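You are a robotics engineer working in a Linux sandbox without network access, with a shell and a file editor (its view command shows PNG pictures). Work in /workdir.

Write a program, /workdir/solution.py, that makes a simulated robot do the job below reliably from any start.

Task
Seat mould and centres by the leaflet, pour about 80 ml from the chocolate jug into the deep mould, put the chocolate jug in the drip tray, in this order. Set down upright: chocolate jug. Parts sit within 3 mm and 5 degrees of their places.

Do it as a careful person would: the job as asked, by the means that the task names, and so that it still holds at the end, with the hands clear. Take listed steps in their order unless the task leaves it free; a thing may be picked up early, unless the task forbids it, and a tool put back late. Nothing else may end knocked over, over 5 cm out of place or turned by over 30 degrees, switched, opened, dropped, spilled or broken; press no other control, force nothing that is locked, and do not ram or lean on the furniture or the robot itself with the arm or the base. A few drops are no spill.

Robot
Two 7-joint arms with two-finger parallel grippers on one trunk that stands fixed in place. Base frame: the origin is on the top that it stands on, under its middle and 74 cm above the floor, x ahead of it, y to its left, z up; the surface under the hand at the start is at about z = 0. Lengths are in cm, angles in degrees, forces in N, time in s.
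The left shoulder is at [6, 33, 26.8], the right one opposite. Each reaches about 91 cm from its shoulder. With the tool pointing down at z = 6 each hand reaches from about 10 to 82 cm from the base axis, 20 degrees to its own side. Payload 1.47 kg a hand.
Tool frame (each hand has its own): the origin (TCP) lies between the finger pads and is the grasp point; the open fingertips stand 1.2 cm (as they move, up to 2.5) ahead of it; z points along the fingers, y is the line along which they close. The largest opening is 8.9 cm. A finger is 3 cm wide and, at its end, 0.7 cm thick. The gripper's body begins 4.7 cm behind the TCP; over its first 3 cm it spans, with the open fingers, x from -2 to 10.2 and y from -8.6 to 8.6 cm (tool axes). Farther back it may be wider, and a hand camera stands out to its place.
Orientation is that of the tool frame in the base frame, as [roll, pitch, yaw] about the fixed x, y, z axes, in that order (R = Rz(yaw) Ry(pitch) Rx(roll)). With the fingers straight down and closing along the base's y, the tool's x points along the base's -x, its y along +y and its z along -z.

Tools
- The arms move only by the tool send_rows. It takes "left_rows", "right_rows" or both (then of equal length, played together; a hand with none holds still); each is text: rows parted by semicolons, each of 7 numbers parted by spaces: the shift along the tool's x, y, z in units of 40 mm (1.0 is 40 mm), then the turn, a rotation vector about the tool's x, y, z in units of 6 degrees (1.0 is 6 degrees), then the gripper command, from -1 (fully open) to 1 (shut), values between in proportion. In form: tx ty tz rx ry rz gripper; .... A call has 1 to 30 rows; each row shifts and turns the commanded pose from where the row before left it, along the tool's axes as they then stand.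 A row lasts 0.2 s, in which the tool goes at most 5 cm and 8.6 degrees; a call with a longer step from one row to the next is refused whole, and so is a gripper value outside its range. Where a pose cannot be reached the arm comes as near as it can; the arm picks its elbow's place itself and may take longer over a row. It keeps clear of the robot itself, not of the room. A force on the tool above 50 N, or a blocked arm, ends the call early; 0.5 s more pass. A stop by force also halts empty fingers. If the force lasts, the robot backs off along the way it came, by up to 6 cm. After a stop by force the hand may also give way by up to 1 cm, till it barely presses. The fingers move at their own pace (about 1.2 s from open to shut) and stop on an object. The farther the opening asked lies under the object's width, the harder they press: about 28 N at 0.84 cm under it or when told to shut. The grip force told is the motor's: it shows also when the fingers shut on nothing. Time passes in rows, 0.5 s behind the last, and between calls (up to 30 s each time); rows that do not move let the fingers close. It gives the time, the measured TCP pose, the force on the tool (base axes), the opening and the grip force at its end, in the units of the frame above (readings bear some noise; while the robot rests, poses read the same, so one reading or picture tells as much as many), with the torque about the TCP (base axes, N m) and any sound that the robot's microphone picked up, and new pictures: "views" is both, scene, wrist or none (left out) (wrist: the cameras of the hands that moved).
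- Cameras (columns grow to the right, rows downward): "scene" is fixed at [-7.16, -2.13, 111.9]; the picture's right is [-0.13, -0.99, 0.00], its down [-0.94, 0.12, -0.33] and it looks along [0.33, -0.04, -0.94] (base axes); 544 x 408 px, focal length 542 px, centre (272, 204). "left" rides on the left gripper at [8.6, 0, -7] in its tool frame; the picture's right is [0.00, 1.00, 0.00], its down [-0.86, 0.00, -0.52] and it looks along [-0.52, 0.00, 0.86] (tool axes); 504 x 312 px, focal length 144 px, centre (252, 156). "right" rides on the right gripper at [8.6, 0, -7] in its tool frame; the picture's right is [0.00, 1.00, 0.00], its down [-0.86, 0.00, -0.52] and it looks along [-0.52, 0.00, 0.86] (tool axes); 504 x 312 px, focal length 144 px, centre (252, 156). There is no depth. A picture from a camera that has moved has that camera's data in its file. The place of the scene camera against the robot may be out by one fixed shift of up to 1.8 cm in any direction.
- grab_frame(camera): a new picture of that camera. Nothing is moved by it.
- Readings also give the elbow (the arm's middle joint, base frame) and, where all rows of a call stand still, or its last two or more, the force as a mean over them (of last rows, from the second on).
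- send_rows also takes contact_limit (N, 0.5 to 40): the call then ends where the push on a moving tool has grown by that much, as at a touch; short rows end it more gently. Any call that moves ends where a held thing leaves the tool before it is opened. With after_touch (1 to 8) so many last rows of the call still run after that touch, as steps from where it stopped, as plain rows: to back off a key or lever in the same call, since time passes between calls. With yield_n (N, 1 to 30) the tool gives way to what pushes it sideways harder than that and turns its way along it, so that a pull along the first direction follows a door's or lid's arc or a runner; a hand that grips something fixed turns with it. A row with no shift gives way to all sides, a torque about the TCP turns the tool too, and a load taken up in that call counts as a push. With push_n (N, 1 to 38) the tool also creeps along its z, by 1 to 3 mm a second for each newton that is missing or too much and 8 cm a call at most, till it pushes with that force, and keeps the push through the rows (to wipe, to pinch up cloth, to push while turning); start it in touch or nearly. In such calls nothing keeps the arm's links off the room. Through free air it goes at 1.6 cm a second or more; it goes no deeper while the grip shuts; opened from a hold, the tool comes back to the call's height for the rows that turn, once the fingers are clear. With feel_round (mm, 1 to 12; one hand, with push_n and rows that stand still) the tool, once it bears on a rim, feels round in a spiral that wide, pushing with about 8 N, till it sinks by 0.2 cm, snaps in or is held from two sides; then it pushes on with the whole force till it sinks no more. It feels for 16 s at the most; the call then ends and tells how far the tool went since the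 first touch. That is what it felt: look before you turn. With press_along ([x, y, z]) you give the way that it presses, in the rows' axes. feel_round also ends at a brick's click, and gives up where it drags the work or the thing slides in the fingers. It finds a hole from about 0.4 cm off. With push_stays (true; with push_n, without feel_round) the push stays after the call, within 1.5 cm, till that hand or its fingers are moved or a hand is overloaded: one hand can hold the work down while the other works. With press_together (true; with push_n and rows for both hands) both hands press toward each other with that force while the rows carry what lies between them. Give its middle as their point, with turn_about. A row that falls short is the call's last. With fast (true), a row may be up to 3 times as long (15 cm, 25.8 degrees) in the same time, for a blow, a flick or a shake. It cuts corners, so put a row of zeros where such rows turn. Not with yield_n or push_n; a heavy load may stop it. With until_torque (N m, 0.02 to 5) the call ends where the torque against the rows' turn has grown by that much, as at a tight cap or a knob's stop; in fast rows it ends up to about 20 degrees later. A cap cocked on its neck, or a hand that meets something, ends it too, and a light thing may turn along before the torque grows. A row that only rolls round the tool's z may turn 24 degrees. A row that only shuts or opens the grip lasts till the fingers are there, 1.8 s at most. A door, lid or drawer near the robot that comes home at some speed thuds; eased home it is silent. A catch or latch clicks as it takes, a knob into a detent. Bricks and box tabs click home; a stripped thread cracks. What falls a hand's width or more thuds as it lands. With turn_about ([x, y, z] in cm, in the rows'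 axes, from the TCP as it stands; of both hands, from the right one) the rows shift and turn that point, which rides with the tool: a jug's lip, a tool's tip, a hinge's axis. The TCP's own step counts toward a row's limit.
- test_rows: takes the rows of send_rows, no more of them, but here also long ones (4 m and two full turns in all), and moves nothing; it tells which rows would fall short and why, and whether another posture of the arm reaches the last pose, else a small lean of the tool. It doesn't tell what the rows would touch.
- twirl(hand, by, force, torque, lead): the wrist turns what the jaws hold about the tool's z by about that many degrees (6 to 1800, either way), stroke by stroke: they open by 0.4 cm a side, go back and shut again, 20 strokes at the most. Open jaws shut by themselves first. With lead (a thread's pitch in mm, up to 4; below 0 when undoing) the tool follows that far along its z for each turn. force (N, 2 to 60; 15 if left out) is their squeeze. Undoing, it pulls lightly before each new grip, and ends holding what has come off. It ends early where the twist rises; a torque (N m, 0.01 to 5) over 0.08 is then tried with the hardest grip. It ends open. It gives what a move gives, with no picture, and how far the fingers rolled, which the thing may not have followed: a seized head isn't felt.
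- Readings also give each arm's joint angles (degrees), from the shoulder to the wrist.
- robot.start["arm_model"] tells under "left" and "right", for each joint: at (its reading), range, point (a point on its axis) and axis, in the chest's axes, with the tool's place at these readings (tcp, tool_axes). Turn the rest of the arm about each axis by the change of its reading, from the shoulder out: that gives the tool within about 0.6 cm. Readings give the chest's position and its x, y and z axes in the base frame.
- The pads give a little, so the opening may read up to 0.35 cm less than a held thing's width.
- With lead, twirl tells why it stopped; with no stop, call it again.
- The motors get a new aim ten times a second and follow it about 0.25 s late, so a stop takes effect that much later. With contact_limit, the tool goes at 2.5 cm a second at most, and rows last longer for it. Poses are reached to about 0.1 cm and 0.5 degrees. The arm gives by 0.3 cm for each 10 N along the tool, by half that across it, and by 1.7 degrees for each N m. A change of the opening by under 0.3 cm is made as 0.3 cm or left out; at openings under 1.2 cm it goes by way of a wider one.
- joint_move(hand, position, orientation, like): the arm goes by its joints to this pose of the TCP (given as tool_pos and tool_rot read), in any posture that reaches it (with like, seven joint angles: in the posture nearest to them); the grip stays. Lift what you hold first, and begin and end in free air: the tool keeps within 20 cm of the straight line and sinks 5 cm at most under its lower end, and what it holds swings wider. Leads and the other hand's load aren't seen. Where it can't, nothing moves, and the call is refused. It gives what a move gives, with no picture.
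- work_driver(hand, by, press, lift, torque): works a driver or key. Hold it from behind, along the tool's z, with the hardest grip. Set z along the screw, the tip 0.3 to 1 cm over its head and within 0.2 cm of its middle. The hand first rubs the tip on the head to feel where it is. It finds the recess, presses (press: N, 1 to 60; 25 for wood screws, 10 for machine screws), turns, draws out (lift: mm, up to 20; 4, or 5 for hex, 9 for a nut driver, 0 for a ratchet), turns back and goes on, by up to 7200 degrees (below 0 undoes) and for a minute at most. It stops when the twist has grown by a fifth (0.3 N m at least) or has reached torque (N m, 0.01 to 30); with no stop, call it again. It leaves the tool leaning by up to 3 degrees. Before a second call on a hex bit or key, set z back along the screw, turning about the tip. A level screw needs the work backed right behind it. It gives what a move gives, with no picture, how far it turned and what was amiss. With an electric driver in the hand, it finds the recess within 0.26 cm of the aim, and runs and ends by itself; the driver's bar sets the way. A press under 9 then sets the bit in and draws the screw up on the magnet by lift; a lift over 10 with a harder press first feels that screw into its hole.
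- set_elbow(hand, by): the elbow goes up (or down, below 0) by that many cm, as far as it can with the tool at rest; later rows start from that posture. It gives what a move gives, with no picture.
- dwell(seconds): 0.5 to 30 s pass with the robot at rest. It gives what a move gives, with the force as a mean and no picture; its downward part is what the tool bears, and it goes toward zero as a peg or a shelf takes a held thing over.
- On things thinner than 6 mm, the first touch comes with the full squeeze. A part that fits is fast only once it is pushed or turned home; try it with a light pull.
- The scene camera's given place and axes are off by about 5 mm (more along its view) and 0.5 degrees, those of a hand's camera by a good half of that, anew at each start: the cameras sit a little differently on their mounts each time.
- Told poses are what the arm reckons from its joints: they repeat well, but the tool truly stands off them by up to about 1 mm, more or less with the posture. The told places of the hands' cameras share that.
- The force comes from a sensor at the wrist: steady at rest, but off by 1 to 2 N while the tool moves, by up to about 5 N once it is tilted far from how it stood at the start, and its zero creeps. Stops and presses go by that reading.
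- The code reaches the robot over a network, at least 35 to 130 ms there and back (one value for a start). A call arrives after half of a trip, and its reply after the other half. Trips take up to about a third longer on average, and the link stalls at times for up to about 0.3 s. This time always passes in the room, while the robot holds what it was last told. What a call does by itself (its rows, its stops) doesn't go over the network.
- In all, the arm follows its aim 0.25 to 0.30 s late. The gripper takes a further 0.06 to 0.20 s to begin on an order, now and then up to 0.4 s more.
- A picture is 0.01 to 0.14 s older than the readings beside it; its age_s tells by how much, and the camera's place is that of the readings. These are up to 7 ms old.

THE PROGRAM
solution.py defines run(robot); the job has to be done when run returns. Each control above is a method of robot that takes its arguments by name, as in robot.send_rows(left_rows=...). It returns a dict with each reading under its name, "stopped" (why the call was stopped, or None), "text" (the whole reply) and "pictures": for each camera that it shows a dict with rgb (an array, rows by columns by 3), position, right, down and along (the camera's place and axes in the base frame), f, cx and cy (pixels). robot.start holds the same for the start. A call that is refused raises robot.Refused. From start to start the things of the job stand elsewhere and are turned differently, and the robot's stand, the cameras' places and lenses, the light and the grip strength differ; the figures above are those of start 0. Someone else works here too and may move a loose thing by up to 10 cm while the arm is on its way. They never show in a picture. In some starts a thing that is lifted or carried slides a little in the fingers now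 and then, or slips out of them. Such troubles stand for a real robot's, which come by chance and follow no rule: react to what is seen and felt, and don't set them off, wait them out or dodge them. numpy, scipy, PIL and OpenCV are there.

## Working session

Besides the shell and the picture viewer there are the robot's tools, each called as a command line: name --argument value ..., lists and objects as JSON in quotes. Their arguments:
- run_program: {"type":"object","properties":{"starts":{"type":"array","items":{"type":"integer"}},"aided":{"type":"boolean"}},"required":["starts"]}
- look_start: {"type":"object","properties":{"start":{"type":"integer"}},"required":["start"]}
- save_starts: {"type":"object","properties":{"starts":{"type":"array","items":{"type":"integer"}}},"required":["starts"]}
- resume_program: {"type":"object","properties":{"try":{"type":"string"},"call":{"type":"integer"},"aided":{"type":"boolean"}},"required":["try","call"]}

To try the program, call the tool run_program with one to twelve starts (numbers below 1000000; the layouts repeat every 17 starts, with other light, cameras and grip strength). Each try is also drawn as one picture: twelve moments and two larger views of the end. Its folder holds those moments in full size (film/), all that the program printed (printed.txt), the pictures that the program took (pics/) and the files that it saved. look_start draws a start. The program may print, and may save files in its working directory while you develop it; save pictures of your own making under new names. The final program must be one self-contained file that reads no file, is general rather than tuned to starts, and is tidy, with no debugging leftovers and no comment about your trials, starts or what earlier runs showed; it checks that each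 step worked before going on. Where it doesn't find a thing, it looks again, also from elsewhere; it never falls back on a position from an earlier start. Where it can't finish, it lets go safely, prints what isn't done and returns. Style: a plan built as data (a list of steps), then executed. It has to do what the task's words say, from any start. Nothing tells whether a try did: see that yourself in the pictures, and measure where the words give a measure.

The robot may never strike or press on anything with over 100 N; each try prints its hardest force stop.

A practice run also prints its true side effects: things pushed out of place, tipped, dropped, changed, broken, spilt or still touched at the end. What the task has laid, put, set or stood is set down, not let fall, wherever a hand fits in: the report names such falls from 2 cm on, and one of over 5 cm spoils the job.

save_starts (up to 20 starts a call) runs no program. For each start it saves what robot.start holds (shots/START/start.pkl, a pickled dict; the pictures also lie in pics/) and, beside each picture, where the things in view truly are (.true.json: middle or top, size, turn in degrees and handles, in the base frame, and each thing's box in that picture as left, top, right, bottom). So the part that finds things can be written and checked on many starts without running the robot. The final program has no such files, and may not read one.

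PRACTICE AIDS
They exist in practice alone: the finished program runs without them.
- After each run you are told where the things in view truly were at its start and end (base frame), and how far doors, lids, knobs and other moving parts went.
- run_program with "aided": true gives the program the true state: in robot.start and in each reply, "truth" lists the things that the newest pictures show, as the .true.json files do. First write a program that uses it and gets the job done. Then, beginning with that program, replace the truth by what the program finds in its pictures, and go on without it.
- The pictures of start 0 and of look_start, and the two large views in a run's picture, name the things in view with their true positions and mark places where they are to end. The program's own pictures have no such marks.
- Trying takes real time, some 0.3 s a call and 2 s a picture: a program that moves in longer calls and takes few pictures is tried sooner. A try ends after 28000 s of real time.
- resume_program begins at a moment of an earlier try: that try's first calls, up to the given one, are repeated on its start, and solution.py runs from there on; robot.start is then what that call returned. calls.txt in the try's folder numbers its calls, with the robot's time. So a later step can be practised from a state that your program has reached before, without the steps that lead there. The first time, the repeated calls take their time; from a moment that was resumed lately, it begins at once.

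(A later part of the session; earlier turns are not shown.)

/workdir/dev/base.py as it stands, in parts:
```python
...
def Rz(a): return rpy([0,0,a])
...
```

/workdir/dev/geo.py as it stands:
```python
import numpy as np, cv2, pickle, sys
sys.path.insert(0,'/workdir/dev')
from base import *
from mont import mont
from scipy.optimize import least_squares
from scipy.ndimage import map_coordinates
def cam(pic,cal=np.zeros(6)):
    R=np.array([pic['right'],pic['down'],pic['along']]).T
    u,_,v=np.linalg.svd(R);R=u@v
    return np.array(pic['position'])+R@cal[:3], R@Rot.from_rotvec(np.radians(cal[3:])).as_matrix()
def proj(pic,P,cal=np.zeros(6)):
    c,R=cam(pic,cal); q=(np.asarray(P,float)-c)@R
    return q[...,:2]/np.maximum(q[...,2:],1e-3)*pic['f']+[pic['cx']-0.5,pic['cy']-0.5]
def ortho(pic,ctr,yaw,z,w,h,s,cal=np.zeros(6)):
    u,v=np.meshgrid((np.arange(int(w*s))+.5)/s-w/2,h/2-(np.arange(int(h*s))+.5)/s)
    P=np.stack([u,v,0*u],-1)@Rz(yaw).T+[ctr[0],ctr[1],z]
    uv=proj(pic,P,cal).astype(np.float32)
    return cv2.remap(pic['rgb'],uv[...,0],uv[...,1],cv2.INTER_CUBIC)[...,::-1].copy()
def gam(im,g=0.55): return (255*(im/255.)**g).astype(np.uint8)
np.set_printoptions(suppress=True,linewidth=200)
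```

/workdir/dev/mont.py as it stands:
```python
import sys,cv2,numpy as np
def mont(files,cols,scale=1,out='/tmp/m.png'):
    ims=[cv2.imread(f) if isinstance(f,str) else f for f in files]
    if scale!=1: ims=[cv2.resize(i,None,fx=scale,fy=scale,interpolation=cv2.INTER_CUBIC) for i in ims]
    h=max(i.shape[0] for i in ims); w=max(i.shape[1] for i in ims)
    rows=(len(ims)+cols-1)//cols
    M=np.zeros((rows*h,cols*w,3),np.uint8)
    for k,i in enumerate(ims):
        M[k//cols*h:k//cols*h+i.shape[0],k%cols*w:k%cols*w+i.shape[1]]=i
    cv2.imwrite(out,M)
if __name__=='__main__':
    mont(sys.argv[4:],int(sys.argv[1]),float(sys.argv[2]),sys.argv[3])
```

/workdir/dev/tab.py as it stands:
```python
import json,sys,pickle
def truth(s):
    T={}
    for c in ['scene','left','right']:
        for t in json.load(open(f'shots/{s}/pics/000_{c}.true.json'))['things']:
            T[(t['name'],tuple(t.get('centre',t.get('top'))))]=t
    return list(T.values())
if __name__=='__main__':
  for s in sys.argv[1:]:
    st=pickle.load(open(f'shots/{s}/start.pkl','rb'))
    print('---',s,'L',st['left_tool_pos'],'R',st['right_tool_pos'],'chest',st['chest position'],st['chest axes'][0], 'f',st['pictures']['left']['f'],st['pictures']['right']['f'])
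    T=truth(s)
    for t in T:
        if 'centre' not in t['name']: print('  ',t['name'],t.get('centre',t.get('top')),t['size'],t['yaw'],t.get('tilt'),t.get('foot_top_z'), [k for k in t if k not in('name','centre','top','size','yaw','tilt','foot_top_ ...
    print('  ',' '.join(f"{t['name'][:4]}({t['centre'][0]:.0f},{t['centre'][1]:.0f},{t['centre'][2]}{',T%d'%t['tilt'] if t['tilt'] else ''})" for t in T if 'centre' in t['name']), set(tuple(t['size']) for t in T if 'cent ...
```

```bash
cd /workdir; cat > /tmp/t.py <<'E'
from geo import *; import json,glob
from tab import truth
def samp(p,P):
    uv=proj(p,P); 
    if not(3<uv[0]<500 and 3<uv[1]<175): return None
    return cv2.GaussianBlur(p['rgb'].astype(np.float32),(0,0),.7)[int(round(uv[1])),int(round(uv[0]))]
R={};tabs=[];pts=[]
for d in sorted(glob.glob('shots/*')):
    s=d.split('/')[1];st=pickle.load(open(d+'/start.pkl','rb'));T=truth(s)
    for h in('left','right'):
        p=st['pictures'][h];im=p['rgb'][:175].reshape(-1,3).astype(float)+4
        u=np.log(im[:,0]/im[:,1]);v=np.log(im[:,1]/im[:,2]);m=(u>.25)&(v>.4)&(im[:,0]>60);t=np.median(im[m],0);tabs.append([*t,np.log(t[0]/t[1]),np.log(t[1]/t[2]),p['f']])
        for th in T:
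            c=np.array(th.get('centre',th.get('top')),float);n=th['name'].split()[0]
            if 'centre' in th['name']: c[2]+=.6
            if n=='chocolate': c=c+Rz(th['yaw'])@[-1.6,0,4.2]
            x=samp(p,c)
            if x is None: continue
            x=x+4;R.setdefault(n,[]).append([np.log(x[0]/x[1]),np.log(x[1]/x[2]),np.log(x[0]/x[1])-tabs[-1][3],np.log(x[1]/x[2])-tabs[-1][4],x[1]/t[1],x[0]/t[0]])
print('table',np.percentile(tabs,[0,10,50,90,100],axis=0).round(2))
for n,v in R.items():
    print(n,len(v));print(np.percentile(v,[2,50,98],axis=0).round(2))
E
./py /tmp/t.py
```

```text
table [[111.    75.    37.     0.27   0.55 143.5 ]
 [141.    87.    41.3    0.39   0.63 143.5 ]
 [155.   101.    50.5    0.44   0.7  143.5 ]
 [175.   115.7   59.     0.48   0.76 143.5 ]
 [203.   135.    74.     0.58   0.82 143.5 ]]
steel 73
[[-0.11 -0.09 -0.49 -0.76  1.11  0.7 ]
 [-0.03 -0.01 -0.47 -0.71  1.36  0.85]
 [ 0.06  0.07 -0.45 -0.64  2.09  1.31]]
deep 66
[[ 0.14  0.1  -0.25 -0.56  0.21  0.19]
 [ 0.24  0.21 -0.2  -0.5   0.47  0.38]
 [ 0.4   0.43 -0.07 -0.32  0.63  0.49]]
marshmallow 253
[[ 0.18 -0.16 -0.21 -0.84  1.03  0.94]
 [ 0.3  -0.08 -0.14 -0.79  1.49  1.29]
 [ 0.43 -0.   -0.09 -0.69  1.74  1.47]]
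biscuit 277
[[ 0.11  0.26 -0.3  -0.41  1.07  0.82]
 [ 0.19  0.45 -0.24 -0.26  1.48  1.16]
 [ 0.32  0.52 -0.21 -0.18  1.7   1.33]]
marzipan 279
[[-0.31  0.44 -0.7  -0.22  1.08  0.59]
 [-0.2   0.59 -0.64 -0.12  1.51  0.8 ]
 [-0.04  0.69 -0.5  -0.01  1.79  0.95]]
chocolate 58
[[ 0.11  0.15 -0.3  -0.55  0.23  0.19]
 [ 0.24  0.35 -0.19 -0.35  0.34  0.28]
 [ 0.37  0.57 -0.12 -0.17  0.46  0.37]]
drip 51
[[-0.08 -0.05 -0.48 -0.72  1.48  0.94]
 [-0.02  0.02 -0.46 -0.68  1.7   1.07]
 [ 0.09  0.08 -0.44 -0.65  1.88  1.19]]
```

```bash
cd /workdir; cat > /tmp/t.py <<'E'
from geo import *; import json
p=json.load(open('runs/003_start0/pics/003_right.json'));p['rgb']=cv2.imread('runs/003_start0/pics/003_right.png')[...,::-1].copy();cal=np.load('/tmp/cal.npy')
D=pickle.load(open('runs/010_start17/S.pkl','rb'))
def plane(x,u,v): # foot x,y, lean
    return np.stack([x[0]+v*np.sin(np.radians(x[2])),x[1]-u,x[3]+v*np.cos(np.radians(x[2]))],-1)
def res(x):
    W,H=x[4:6];uv=proj(p,plane(x,np.array([W/2,-W/2,-W/2]),np.array([0,0,H])),cal)
    return np.r_[(uv-(np.array([[262,125],[633,125.5],[593,362]])/1.6-.5)).ravel(),(x[3]-.15)*10]
r=least_squares(res,[58,-4.8,28,.1,42,29.7]);print(r.x.round(2),r.fun.round(2))
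x=r.x
u,v=np.meshgrid(np.arange(-23,23,1/17),np.arange(32,-2,-1/17));ims=[]
for q,c in [(p,cal),(D['shots'][5]['pic'],np.zeros(6))]:
    uv=proj(q,plane(x,u,v),c).astype(np.float32);o=cv2.remap(q['rgb'],uv[...,0],uv[...,1],cv2.INTER_CUBIC)[...,::-1].copy();ims.append(o)
mont(ims,2,1,'/tmp/a.png')
E
./py /tmp/t.py
```

```text
[56.97 -4.8  28.93  0.15 42.09 29.85] [ 0.   -0.51 -0.    0.51 -0.   -0.    0.  ]
```

View /tmp/a.png

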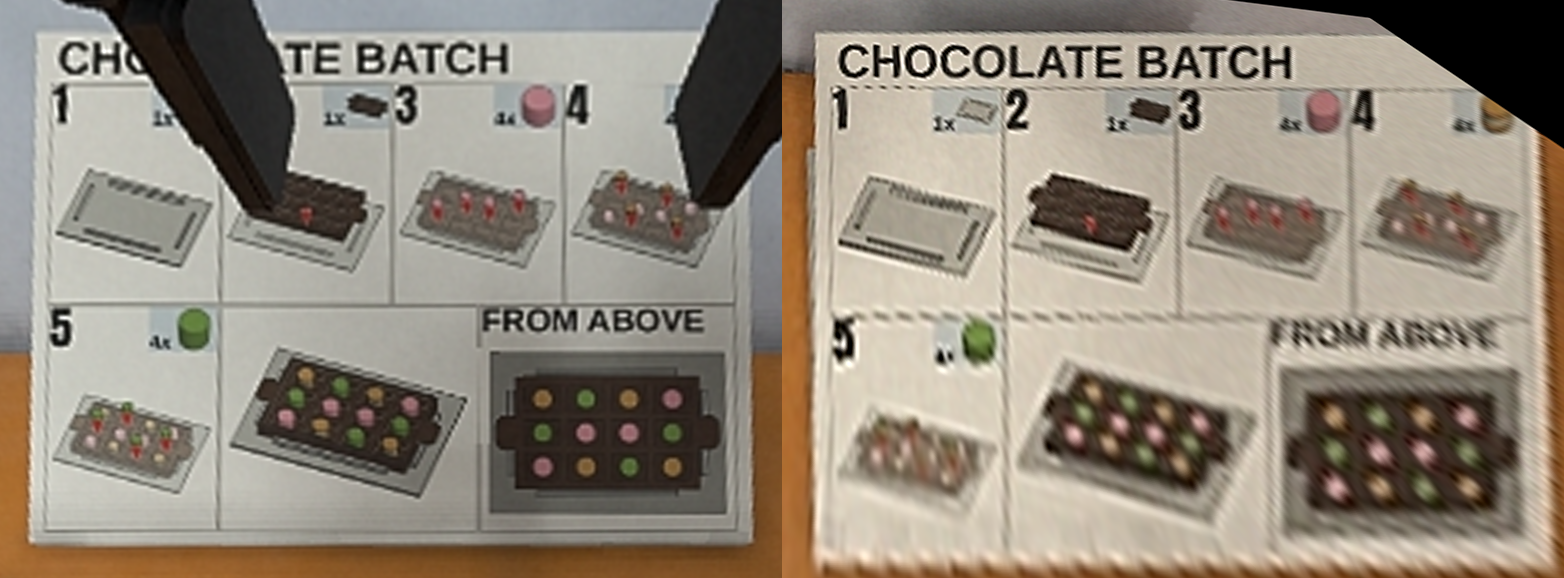

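```bash
cd /workdir && ls -la . src dev runs && cat build.sh py && cat src/00_head.py src/10_geometry.py
```

```text
.:
total 68
drwxr-xr-x  9 agent agent 4096 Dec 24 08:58 .
drwxr-xr-x 22 root  root  4096 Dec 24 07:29 ..
drwxr-xr-x  2 agent agent 4096 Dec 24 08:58 __pycache__
-rwxr-xr-x  1 agent agent  338 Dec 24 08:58 build.sh
drwxr-xr-x  2 agent agent 4096 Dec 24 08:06 dev
drwxr-xr-x  2 agent agent 4096 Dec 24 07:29 pics
-rwxr-xr-x  1 agent agent   75 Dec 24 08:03 py
drwxr-xr-x 13 agent agent 4096 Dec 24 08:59 runs
drwxr-xr-x 39 agent agent 4096 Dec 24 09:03 shots
-rw-r--r--  1 agent agent 7873 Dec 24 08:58 sol.py
-rw-r--r--  1 agent agent 9300 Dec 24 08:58 solution.py
drwxr-xr-x  2 agent agent 4096 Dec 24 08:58 src
drwxr-xr-x  3 agent agent 4096 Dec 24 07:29 start0

dev:
total 28
drwxr-xr-x 2 agent agent 4096 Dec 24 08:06 .
drwxr-xr-x 9 agent agent 4096 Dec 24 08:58 ..
-rw-r--r-- 1 agent agent 1808 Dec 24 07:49 base.py
-rw-r--r-- 1 agent agent 1013 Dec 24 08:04 geo.py
-rw-r--r-- 1 agent agent 4089 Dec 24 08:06 kin.py
-rw-r--r-- 1 agent agent  610 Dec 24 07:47 mont.py
-rw-r--r-- 1 agent agent 1044 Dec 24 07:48 tab.py

runs:
total 52
drwxr-xr-x 13 agent agent 4096 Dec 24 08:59 .
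drwxr-xr-x  9 agent agent 4096 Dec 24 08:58 ..
drwxr-xr-x  3 agent agent 4096 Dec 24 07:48 002_start8
drwxr-xr-x  4 agent agent 4096 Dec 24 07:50 003_start0
drwxr-xr-x  4 agent agent 4096 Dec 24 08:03 004_start0
drwxr-xr-x  4 agent agent 4096 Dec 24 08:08 005_start0
drwxr-xr-x  4 agent agent 4096 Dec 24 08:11 006_start0
drwxr-xr-x  4 agent agent 4096 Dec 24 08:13 007_start0
drwxr-xr-x  4 agent agent 4096 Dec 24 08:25 008_start0
drwxr-xr-x  4 agent agent 4096 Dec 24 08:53 009_start0
drwxr-xr-x  4 agent agent 4096 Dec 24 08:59 010_start17
drwxr-xr-x  4 agent agent 4096 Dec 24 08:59 010_start22
drwxr-xr-x  4 agent agent 4096 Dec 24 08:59 010_start25

src:
total 20
drwxr-xr-x 2 agent agent 4096 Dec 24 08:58 .
drwxr-xr-x 9 agent agent 4096 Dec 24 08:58 ..
-rw-r--r-- 1 agent agent  631 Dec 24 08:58 00_head.py
-rw-r--r-- 1 agent agent 7240 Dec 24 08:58 10_geometry.py
#!/bin/bash
cd /workdir
python3 - "$@" <<'P'
import sys,glob
parts=[open(f).read().strip('\n') for f in sorted(glob.glob('src/*.py'))]
open('sol.py','w').write('\n\n\n'.join(parts)+'\n')
parts+=[open(f).read().strip('\n') for f in sys.argv[1:]]
open('solution.py','w').write('\n\n\n'.join(parts)+'\n')
P
python3 -m py_compile solution.py
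#!/bin/bash
PYTHONPATH=/workdir/dev:/workdir:$PYTHONPATH exec python3 "$@"
"""Makes a batch of chocolates with a two-armed robot.

The mould and the centres are seated as the leaflet shows, chocolate is poured
over them, and the jug is stood in the drip tray. Everything is found with the
hand cameras. Lengths are in cm, angles in degrees, forces in N, volumes in ml.
"""

import itertools
from dataclasses import dataclass, replace
from functools import cached_property

import cv2
import numpy as np
from scipy.ndimage import map_coordinates
from scipy.optimize import brentq, least_squares
from scipy.spatial.transform import Rotation


class Setback(Exception):
    """An attempt did not work out."""
# ---------------------------------------------------------------- geometry

X, Y, Z = np.eye(3)


def turn(axis, angle):
    """Rotation matrices about unit axes; both arguments may be batches."""
    axis = np.asarray(axis, float)
    angle = np.radians(np.asarray(angle, float))[..., None, None]
    cross = np.cross(np.eye(3), axis[..., None, :])
    return np.eye(3) + np.sin(angle) * cross + (1 - np.cos(angle)) * (cross @ cross)


def spin(vector):
    """The rotation matrix of a rotation vector."""
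    return Rotation.from_rotvec(vector, degrees=True).as_matrix()


def length(v):
    return np.linalg.norm(v, axis=-1)


def unit(v):
    return np.asarray(v, float) / np.maximum(length(v), 1e-9)[..., None]


def dot(a, b):
    return (a * b).sum(-1)


def wrap(angle, period=360.0):
    return (angle + period / 2) % period - period / 2


def toward(heading):
    """The level unit vector (or vectors) of a heading."""
    angle = np.radians(heading)
    return np.stack([np.cos(angle), np.sin(angle), 0 * angle], -1)


def bearing(v):
    return float(np.degrees(np.arctan2(v[1], v[0])))


def at_height(point, z):
    return np.array([point[0], point[1], z], float)


def apart(a, b):
    """The level distance between two points."""
    return float(np.hypot(a[0] - b[0], a[1] - b[1]))


def angle_about(axis, a, b):
    """The turn about an axis that brings a nearest to b."""
    return np.degrees(np.arctan2(dot(axis, np.cross(a, b)), dot(a, b) - dot(axis, a) * dot(axis, b)))


def turns_giving(axis, a, b, value):
    """Both turns of a about an axis after which a . b equals value; nan where there is none."""
    fixed = dot(axis, a) * dot(axis, b)
    size = np.hypot(dot(axis, np.cross(a, b)), dot(a, b) - fixed)
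    with np.errstate(invalid="ignore", divide="ignore"):
        spread = np.degrees(np.arccos((value - fixed) / size))
    middle = angle_about(axis, a, b)
    return np.stack([middle + spread, middle - spread])


@dataclass(frozen=True, eq=False)
class Frame:
    """A rigid placement: an origin and axes (the columns of rot)."""

    pos: np.ndarray
    rot: np.ndarray

    @staticmethod
    def level(pos, yaw):
        return Frame(np.asarray(pos, float), turn(Z, yaw))

    @property
    def yaw(self):
        return bearing(self.rot[:, 0])

    @property
    def tilt(self):
        return float(np.degrees(np.arccos(np.clip(self.rot[2, 2], -1, 1))))

    def out(self, points):
        return np.asarray(points, float) @ self.rot.T + self.pos

    def into(self, points):
        return (np.asarray(points, float) - self.pos) @ self.rot

    def __matmul__(self, other):
        return Frame(self.out(other.pos), self.rot @ other.rot)

    def inverse(self):
        return Frame(-self.pos @ self.rot, self.rot.T)

    def nudged(self, change):
        """Shifted by change[:3] and turned by change[3:], both in its own axes."""
        return self @ Frame(change[:3], spin(change[3:]))


@dataclass(frozen=True, eq=False)
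class Pose:
    """A tool pose whose fingers close along a level line.

    The camera's side faces `heading`. At pitch 0 the fingers point down; a
    positive pitch swings them toward the heading, with the camera on top.
    """

    pos: np.ndarray
    heading: float
    pitch: float = 0.0

    @staticmethod
    def of(frame):
        heading = bearing(frame.rot[:, 1]) + 90
        along = frame.rot[:, 2]
        return Pose(frame.pos, heading, float(np.degrees(np.arctan2(along @ toward(heading), -along[2]))))

    @cached_property
    def frame(self):
        return Frame(self.pos, turn(Z, self.heading) @ np.diag([1.0, -1.0, -1.0]) @ turn(Y, self.pitch))

    def moved(self, shift):
        return replace(self, pos=self.pos + shift)

    def raised(self, by):
        return self.moved(by * Z)

    def backed(self, by):
        return self.moved(-by * self.frame.rot[:, 2])


def pose_with(point, place, heading, pitch=0.0):
    """The pose that has a point given in tool axes at a place."""
    place = np.asarray(place, float)
    return Pose(place - Pose(np.zeros(3), heading, pitch).frame.out(point), heading, pitch)


class Kinematics:
    """One arm's joints, from the robot's own model of them."""

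    def __init__(self, start, hand):
        model = start["arm_model"][hand]
        chest, origin = np.array(start["chest axes"]), np.array(start["chest position"])
        self.zero = np.array(model["at"])
        self.low, self.high = np.array(model["range"]).T
        self.point = np.array(model["point"]) @ chest + origin
        self.axis = unit(np.array(model["axis"]) @ chest)
        self.tcp = np.array(model["tcp"]) @ chest + origin
        self.rot = Rotation.from_matrix((np.array(model["tool_axes"]) @ chest).T).as_matrix()
        self.shoulder = self.point[0]
        self.roll_sign = -np.sign(self.axis[6] @ self.rot[:, 2])

    def joints(self, q):
        """The joints' places for a batch of postures."""
        rot, places = np.eye(3), [np.tile(self.shoulder, (len(q), 1))]
        for j in range(6):
            rot = rot @ turn(self.axis[j], q[:, j] - self.zero[j])
            places.append(places[-1] + rot @ (self.point[j + 1] - self.point[j]))
        return np.stack(places, 1)

    def postures(self, tool, margin=5.0):
        """All postures that give a tool frame, sampled over the last joint's angle."""
        a, elbow, wrist = self.axis, self.point[3], self.point[5]
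        d7 = np.arange(self.low[6] + margin, self.high[6] - margin, 3.0) - self.zero[6]
        whole = tool.rot @ self.rot.T
        six = whole @ turn(a[6], -d7)
        reach = tool.pos + whole @ (self.point[6] - self.tcp) + six @ (wrist - self.point[6]) - self.shoulder
        fore, upper = wrist - elbow, elbow - self.shoulder
        d4 = turns_giving(a[3], fore, upper, (dot(reach, reach) - fore @ fore - upper @ upper) / 2)
        d4 = np.where(abs(wrap(d4[0] + self.zero[3] - 100)) < abs(wrap(d4[1] + self.zero[3] - 100)), *d4)
        bend = turn(a[3], d4)
        line, aim = unit(upper + bend @ fore), unit(reach)
        normal = unit(np.cross(line, aim))
        swing = turn(normal, angle_about(normal, line, aim))
        three = turn(aim, turns_giving(aim, swing @ bend @ a[4], six @ a[5], a[4] @ a[5])) @ swing
        rest = np.swapaxes(three @ bend, -1, -2) @ six
        d5 = angle_about(a[4], a[5], rest @ a[5])
        d6 = angle_about(a[5], a[4], turn(a[4], -d5) @ rest @ a[4])
        d2 = turns_giving(a[1], a[2], a[0], dot(three @ a[2], a[0]))
        d1 = angle_about(a[0], turn(a[1], d2) @ a[2], three @ a[2])
        d3 = angle_about(a[2], a[1], turn(a[1], -d2) @ turn(a[0], -d1) @ three @ a[1])
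        q = np.stack(np.broadcast_arrays(d1, d2, d3, d4, d5, d6, d7), -1).reshape(-1, 7) + self.zero
        middle = (self.low + self.high) / 2
        q = wrap(q - middle) + middle
        return q[((q > self.low + margin) & (q < self.high - margin)).all(1)]

    def strain(self, q):
        """How far postures are from an easy one: elbow up, no joint near its end, arm not stretched."""
        room = np.minimum(q - self.low, self.high - q)
        return ((q[..., 2] / 70) ** 2 + (q[..., 4] / 90) ** 2 + (q[..., 6] / 140) ** 4
                + np.exp(-room / 10).sum(-1) * 2 + np.exp((35 - q[..., 3]) / 10))
```

```bash
cd /workdir && cat dev/base.py dev/geo.py dev/mont.py dev/tab.py
```

```text
import numpy as np, cv2
from scipy.spatial.transform import Rotation as Rot
def rpy(a): return Rot.from_euler('xyz',a,degrees=True).as_matrix()
def Rz(a): return rpy([0,0,a])
def Rx(a): return rpy([a,0,0])
def Ry(a): return rpy([0,a,0])
DOWN=np.diag([-1.,1,-1])
def down(yaw=0,pitch=0): return Rz(yaw)@DOWN@Ry(pitch)
class B:
    def __init__(s,robot):
        s.r=robot; s.last=robot.start; s.grip={'left':-1,'right':-1}
    def pose(s,h): return np.array(s.last[h+'_tool_pos']),rpy(s.last[h+'_tool_rot'])
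    def rows(s,h,p,R,g,step=4.0,turn=7.5,frm=None):
        p0,R0=frm or s.pose(h); p=np.array(p,float)
        rv=Rot.from_matrix(R0.T@R).as_rotvec()
        n=int(max(1,np.ceil(np.linalg.norm(p-p0)/step),np.ceil(np.degrees(np.linalg.norm(rv))/turn)))
        out=[]
        for i in range(n):
            Ri=R0@Rot.from_rotvec(rv*i/n).as_matrix()
            out.append(list(Ri.T@(p-p0)/n/4)+list(np.degrees(rv)/n/6)+[g])
        return out
    def send(s,h,rows,**k):
        for i in range(0,len(rows),30):
            s.last=s.r.send_rows(**{h+'_rows':'; '.join(' '.join('%.5f'%v for v in r) for r in rows[i:i+30])},**k)
            if s.last['stopped']: print('STOP',s.last['stopped']); break
        return s.last
    def go(s,h,p,R=None,g=None,step=4.0,turn=7.5,**k):
        if g is not None: s.grip[h]=g
        if R is None: R=s.pose(h)[1]
        s.send(h,s.rows(h,p,R,s.grip[h],step,turn),**k)
        q,Q=s.pose(h)
        print(h,'go',np.round(p,2),'err',np.round(q-p,2),'ang %.2f'%np.degrees(Rot.from_matrix(Q.T@R).magnitude()),'F',s.last[h+'_contact_force'],'t',s.last['t'])
        return s.last
    def setgrip(s,h,g):
        s.grip[h]=g; s.send(h,[[0]*6+[g]]); print(h,'grip',g,s.last[h+'_opening'],s.last[h+'_grasp_force'])
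    def look(s,cam): return s.r.grab_frame(camera=cam)
import numpy as np, cv2, pickle, sys
sys.path.insert(0,'/workdir/dev')
from base import *
from mont import mont
from scipy.optimize import least_squares
from scipy.ndimage import map_coordinates
def cam(pic,cal=np.zeros(6)):
    R=np.array([pic['right'],pic['down'],pic['along']]).T
    u,_,v=np.linalg.svd(R);R=u@v
    return np.array(pic['position'])+R@cal[:3], R@Rot.from_rotvec(np.radians(cal[3:])).as_matrix()
def proj(pic,P,cal=np.zeros(6)):
    c,R=cam(pic,cal); q=(np.asarray(P,float)-c)@R
    return q[...,:2]/np.maximum(q[...,2:],1e-3)*pic['f']+[pic['cx']-0.5,pic['cy']-0.5]
def ortho(pic,ctr,yaw,z,w,h,s,cal=np.zeros(6)):
    u,v=np.meshgrid((np.arange(int(w*s))+.5)/s-w/2,h/2-(np.arange(int(h*s))+.5)/s)
    P=np.stack([u,v,0*u],-1)@Rz(yaw).T+[ctr[0],ctr[1],z]
    uv=proj(pic,P,cal).astype(np.float32)
    return cv2.remap(pic['rgb'],uv[...,0],uv[...,1],cv2.INTER_CUBIC)[...,::-1].copy()
def gam(im,g=0.55): return (255*(im/255.)**g).astype(np.uint8)
np.set_printoptions(suppress=True,linewidth=200)
import sys,cv2,numpy as np
def mont(files,cols,scale=1,out='/tmp/m.png'):
    ims=[cv2.imread(f) if isinstance(f,str) else f for f in files]
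    if scale!=1: ims=[cv2.resize(i,None,fx=scale,fy=scale,interpolation=cv2.INTER_CUBIC) for i in ims]
    h=max(i.shape[0] for i in ims); w=max(i.shape[1] for i in ims)
    rows=(len(ims)+cols-1)//cols
    M=np.zeros((rows*h,cols*w,3),np.uint8)
    for k,i in enumerate(ims):
        M[k//cols*h:k//cols*h+i.shape[0],k%cols*w:k%cols*w+i.shape[1]]=i
    cv2.imwrite(out,M)
if __name__=='__main__':
    mont(sys.argv[4:],int(sys.argv[1]),float(sys.argv[2]),sys.argv[3])
import json,sys,pickle
def truth(s):
    T={}
    for c in ['scene','left','right']:
        for t in json.load(open(f'shots/{s}/pics/000_{c}.true.json'))['things']:
            T[(t['name'],tuple(t.get('centre',t.get('top'))))]=t
    return list(T.values())
if __name__=='__main__':
  for s in sys.argv[1:]:
    st=pickle.load(open(f'shots/{s}/start.pkl','rb'))
    print('---',s,'L',st['left_tool_pos'],'R',st['right_tool_pos'],'chest',st['chest position'],st['chest axes'][0], 'f',st['pictures']['left']['f'],st['pictures']['right']['f'])
    T=truth(s)
    for t in T:
        if 'centre' not in t['name']: print('  ',t['name'],t.get('centre',t.get('top')),t['size'],t['yaw'],t.get('tilt'),t.get('foot_top_z'), [k for k in t if k not in('name','centre','top','size','yaw','tilt','foot_top_z','box')])
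    print('  ',' '.join(f"{t['name'][:4]}({t['centre'][0]:.0f},{t['centre'][1]:.0f},{t['centre'][2]}{',T%d'%t['tilt'] if t['tilt'] else ''})" for t in T if 'centre' in t['name']), set(tuple(t['size']) for t in T if 'centre' in t['name']))
```

View /workdir/start0/pics/000_scene.png

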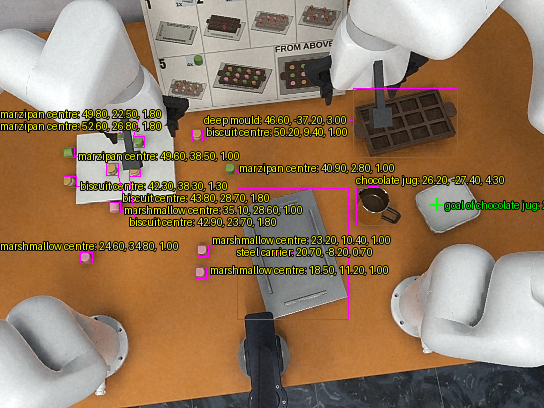

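```bash
cd /workdir && cat solution.py | tail -40; ./py - <<'E'
import pickle,numpy as np
from mont import mont
d=pickle.load(open('runs/010_start17/S.pkl','rb'))
print([(s['tag'],s['hand']) for s in d['shots']])
mont([s['pic']['rgb'][...,::-1].copy() for s in d['shots']],3,1,'/tmp/m.png')
print(d['truth'][0] if d['truth'] else None)
E
./py dev/tab.py 0 5 8
```

```text
        d6 = angle_about(a[5], a[4], turn(a[4], -d5) @ rest @ a[4])
        d2 = turns_giving(a[1], a[2], a[0], dot(three @ a[2], a[0]))
        d1 = angle_about(a[0], turn(a[1], d2) @ a[2], three @ a[2])
        d3 = angle_about(a[2], a[1], turn(a[1], -d2) @ turn(a[0], -d1) @ three @ a[1])
        q = np.stack(np.broadcast_arrays(d1, d2, d3, d4, d5, d6, d7), -1).reshape(-1, 7) + self.zero
        middle = (self.low + self.high) / 2
        q = wrap(q - middle) + middle
        return q[((q > self.low + margin) & (q < self.high - margin)).all(1)]

    def strain(self, q):
        """How far postures are from an easy one: elbow up, no joint near its end, arm not stretched."""
        room = np.minimum(q - self.low, self.high - q)
        return ((q[..., 2] / 70) ** 2 + (q[..., 4] / 90) ** 2 + (q[..., 6] / 140) ** 4
                + np.exp(-room / 10).sum(-1) * 2 + np.exp((35 - q[..., 3]) / 10))


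def run(robot):
    import pickle
    S=[]; last=robot.start; K={h:Kinematics(robot.start,h) for h in('left','right')}
    T={}
    def note(r):
        for t in r.get('truth',[]): T[(t['name'],tuple(t.get('centre',t.get('top'))))]=t
    note(last)
    def jm(h,P):
        nonlocal last
        q=K[h].postures(P.frame)
        if not len(q): return False
        q=q[K[h].strain(q).argmin()]
        try: last=robot.joint_move(hand=h,position=P.pos.tolist(),orientation=Rotation.from_matrix(P.frame.rot).as_euler('xyz',degrees=True).tolist(),like=q.tolist())
        except robot.Refused as e: print('refused',e); return False
        return True
    def snap(h,tag):
        r=robot.grab_frame(camera=h); note(r); S.append(dict(tag=tag,hand=h,pic=r['pictures'][h],last={k:v for k,v in last.items() if k not in('pictures','truth','text','arm_model')}))
    for h in K: S.append(dict(tag='start',hand=h,pic=last['pictures'][h],last={k:v for k,v in last.items() if k not in('pictures','truth','text','arm_model')}))
    for h,s in(('left',1),('right',-1)): jm(h,Pose(np.array([30,s*35,34.]),0,15)); snap(h,'survey')
    for h,s in(('left',1),('right',-1)):
        for x,y,hd,p in [(30,14,-20,15),(55,18,-10,30),(45,30,-60,25)]:
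            if jm(h,Pose(np.array([x,s*y,35.]),s*hd,p)): snap(h,'survey')
        jm(h,Pose(np.array([30,s*35,34.]),0,15))
    pickle.dump(dict(shots=S,truth=list(T.values())),open('S.pkl','wb'))
[('start', 'left'), ('start', 'right'), ('survey', 'left'), ('survey', 'right'), ('survey', 'left'), ('survey', 'left'), ('survey', 'left'), ('survey', 'right'), ('survey', 'right'), ('survey', 'right')]
{'name': 'steel carrier', 'centre': [20.7, -8.2, 0.7], 'size': [25.0, 17.0, 1.4], 'yaw': 9.0, 'tilt': 0, 'foot_top_z': [0.0, 1.4]}
--- 0 L [36.15, 15.03, 32.29] R [34.06, -19.34, 40.9] chest [0.02, -0.0, 26.8] [1.0, -0.0004, 0.0] f 143.5 143.5
   steel carrier [20.7, -8.2, 0.7] [25.0, 17.0, 1.4] 9.0 0 [0.0, 1.4] []
   deep mould [46.6, -37.2, 3.0] [23.8, 12.0, 1.9] -82.0 0 [2.0, 3.9] []
   chocolate jug [26.2, -27.4, 4.3] [9.2, 5.7, 8.5] -128.0 0 [0.0, 8.5] []
   drip tray [26.7, -43.1, 0.4] [11.4, 9.4] -73.0 None None []
   mars(25,35,1.0) bisc(42,38,1.3,T21) marz(50,38,1.0,T90) bisc(44,29,1.8) marz(53,27,1.8) mars(35,29,1.0,T90) mars(23,10,1.0) marz(50,22,1.8) bisc(43,24,1.8) marz(41,3,1.0) bisc(50,9,1.0) mars(18,11,1.0) {(2.1, 2.0, 2.0)}
--- 5 L [37.46, 11.44, 31.53] R [35.84, -15.71, 33.91] chest [-0.01, -0.0, 26.79] [1.0, -0.0002, 0.0] f 143.5 143.5
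   steel carrier [48.0, -14.9, 0.7] [25.0, 17.0, 1.4] -15.0 0 [0.0, 1.4] []
   deep mould [71.7, 12.5, 3.0] [23.8, 12.0, 1.9] -1.0 0 [2.0, 3.9] []
   chocolate jug [67.4, -2.4, 4.3] [9.2, 5.7, 8.5] -94.0 0 [0.0, 8.5] []
   drip tray [87.8, -7.9, 0.4] [11.4, 9.4] 17.0 None None []
   mars(11,12,1.0) bisc(19,12,1.0) marz(1,9,1.0) bisc(17,-2,1.8) marz(20,4,1.8) mars(17,-7,1.8) mars(23,-10,1.8) marz(32,10,1.0) bisc(22,-2,1.8) marz(26,5,1.8) bisc(27,-5,1.8) mars(28,-11,1.8) {(2.1, 2.0, 2.0)}
--- 8 L [34.11, 19.11, 38.23] R [38.36, -7.9, 40.5] chest [0.02, 0.01, 26.79] [1.0, -0.0002, 0.0] f 143.5 143.5
   steel carrier [50.8, -1.1, 0.7] [25.0, 17.0, 1.4] -110.0 0 [0.0, 1.4] []
   deep mould [79.9, 11.4, 3.0] [23.8, 12.0, 1.9] -5.0 0 [2.0, 3.9] []
   chocolate jug [70.6, -6.1, 4.3] [9.2, 5.7, 8.5] 108.0 0 [0.0, 8.5] []
   drip tray [90.9, -11.1, 0.4] [11.4, 9.4] 29.0 None None []
   mars(9,-3,1.3,T21) bisc(7,14,1.0) marz(13,18,1.0) bisc(17,4,1.8) marz(24,25,1.0) mars(18,-13,1.0) mars(24,-0,1.8) marz(21,17,1.0) bisc(21,5,1.8) marz(29,8,1.8) bisc(34,10,1.0) mars(29,-11,1.0) {(2.1, 2.0, 2.0)}
```

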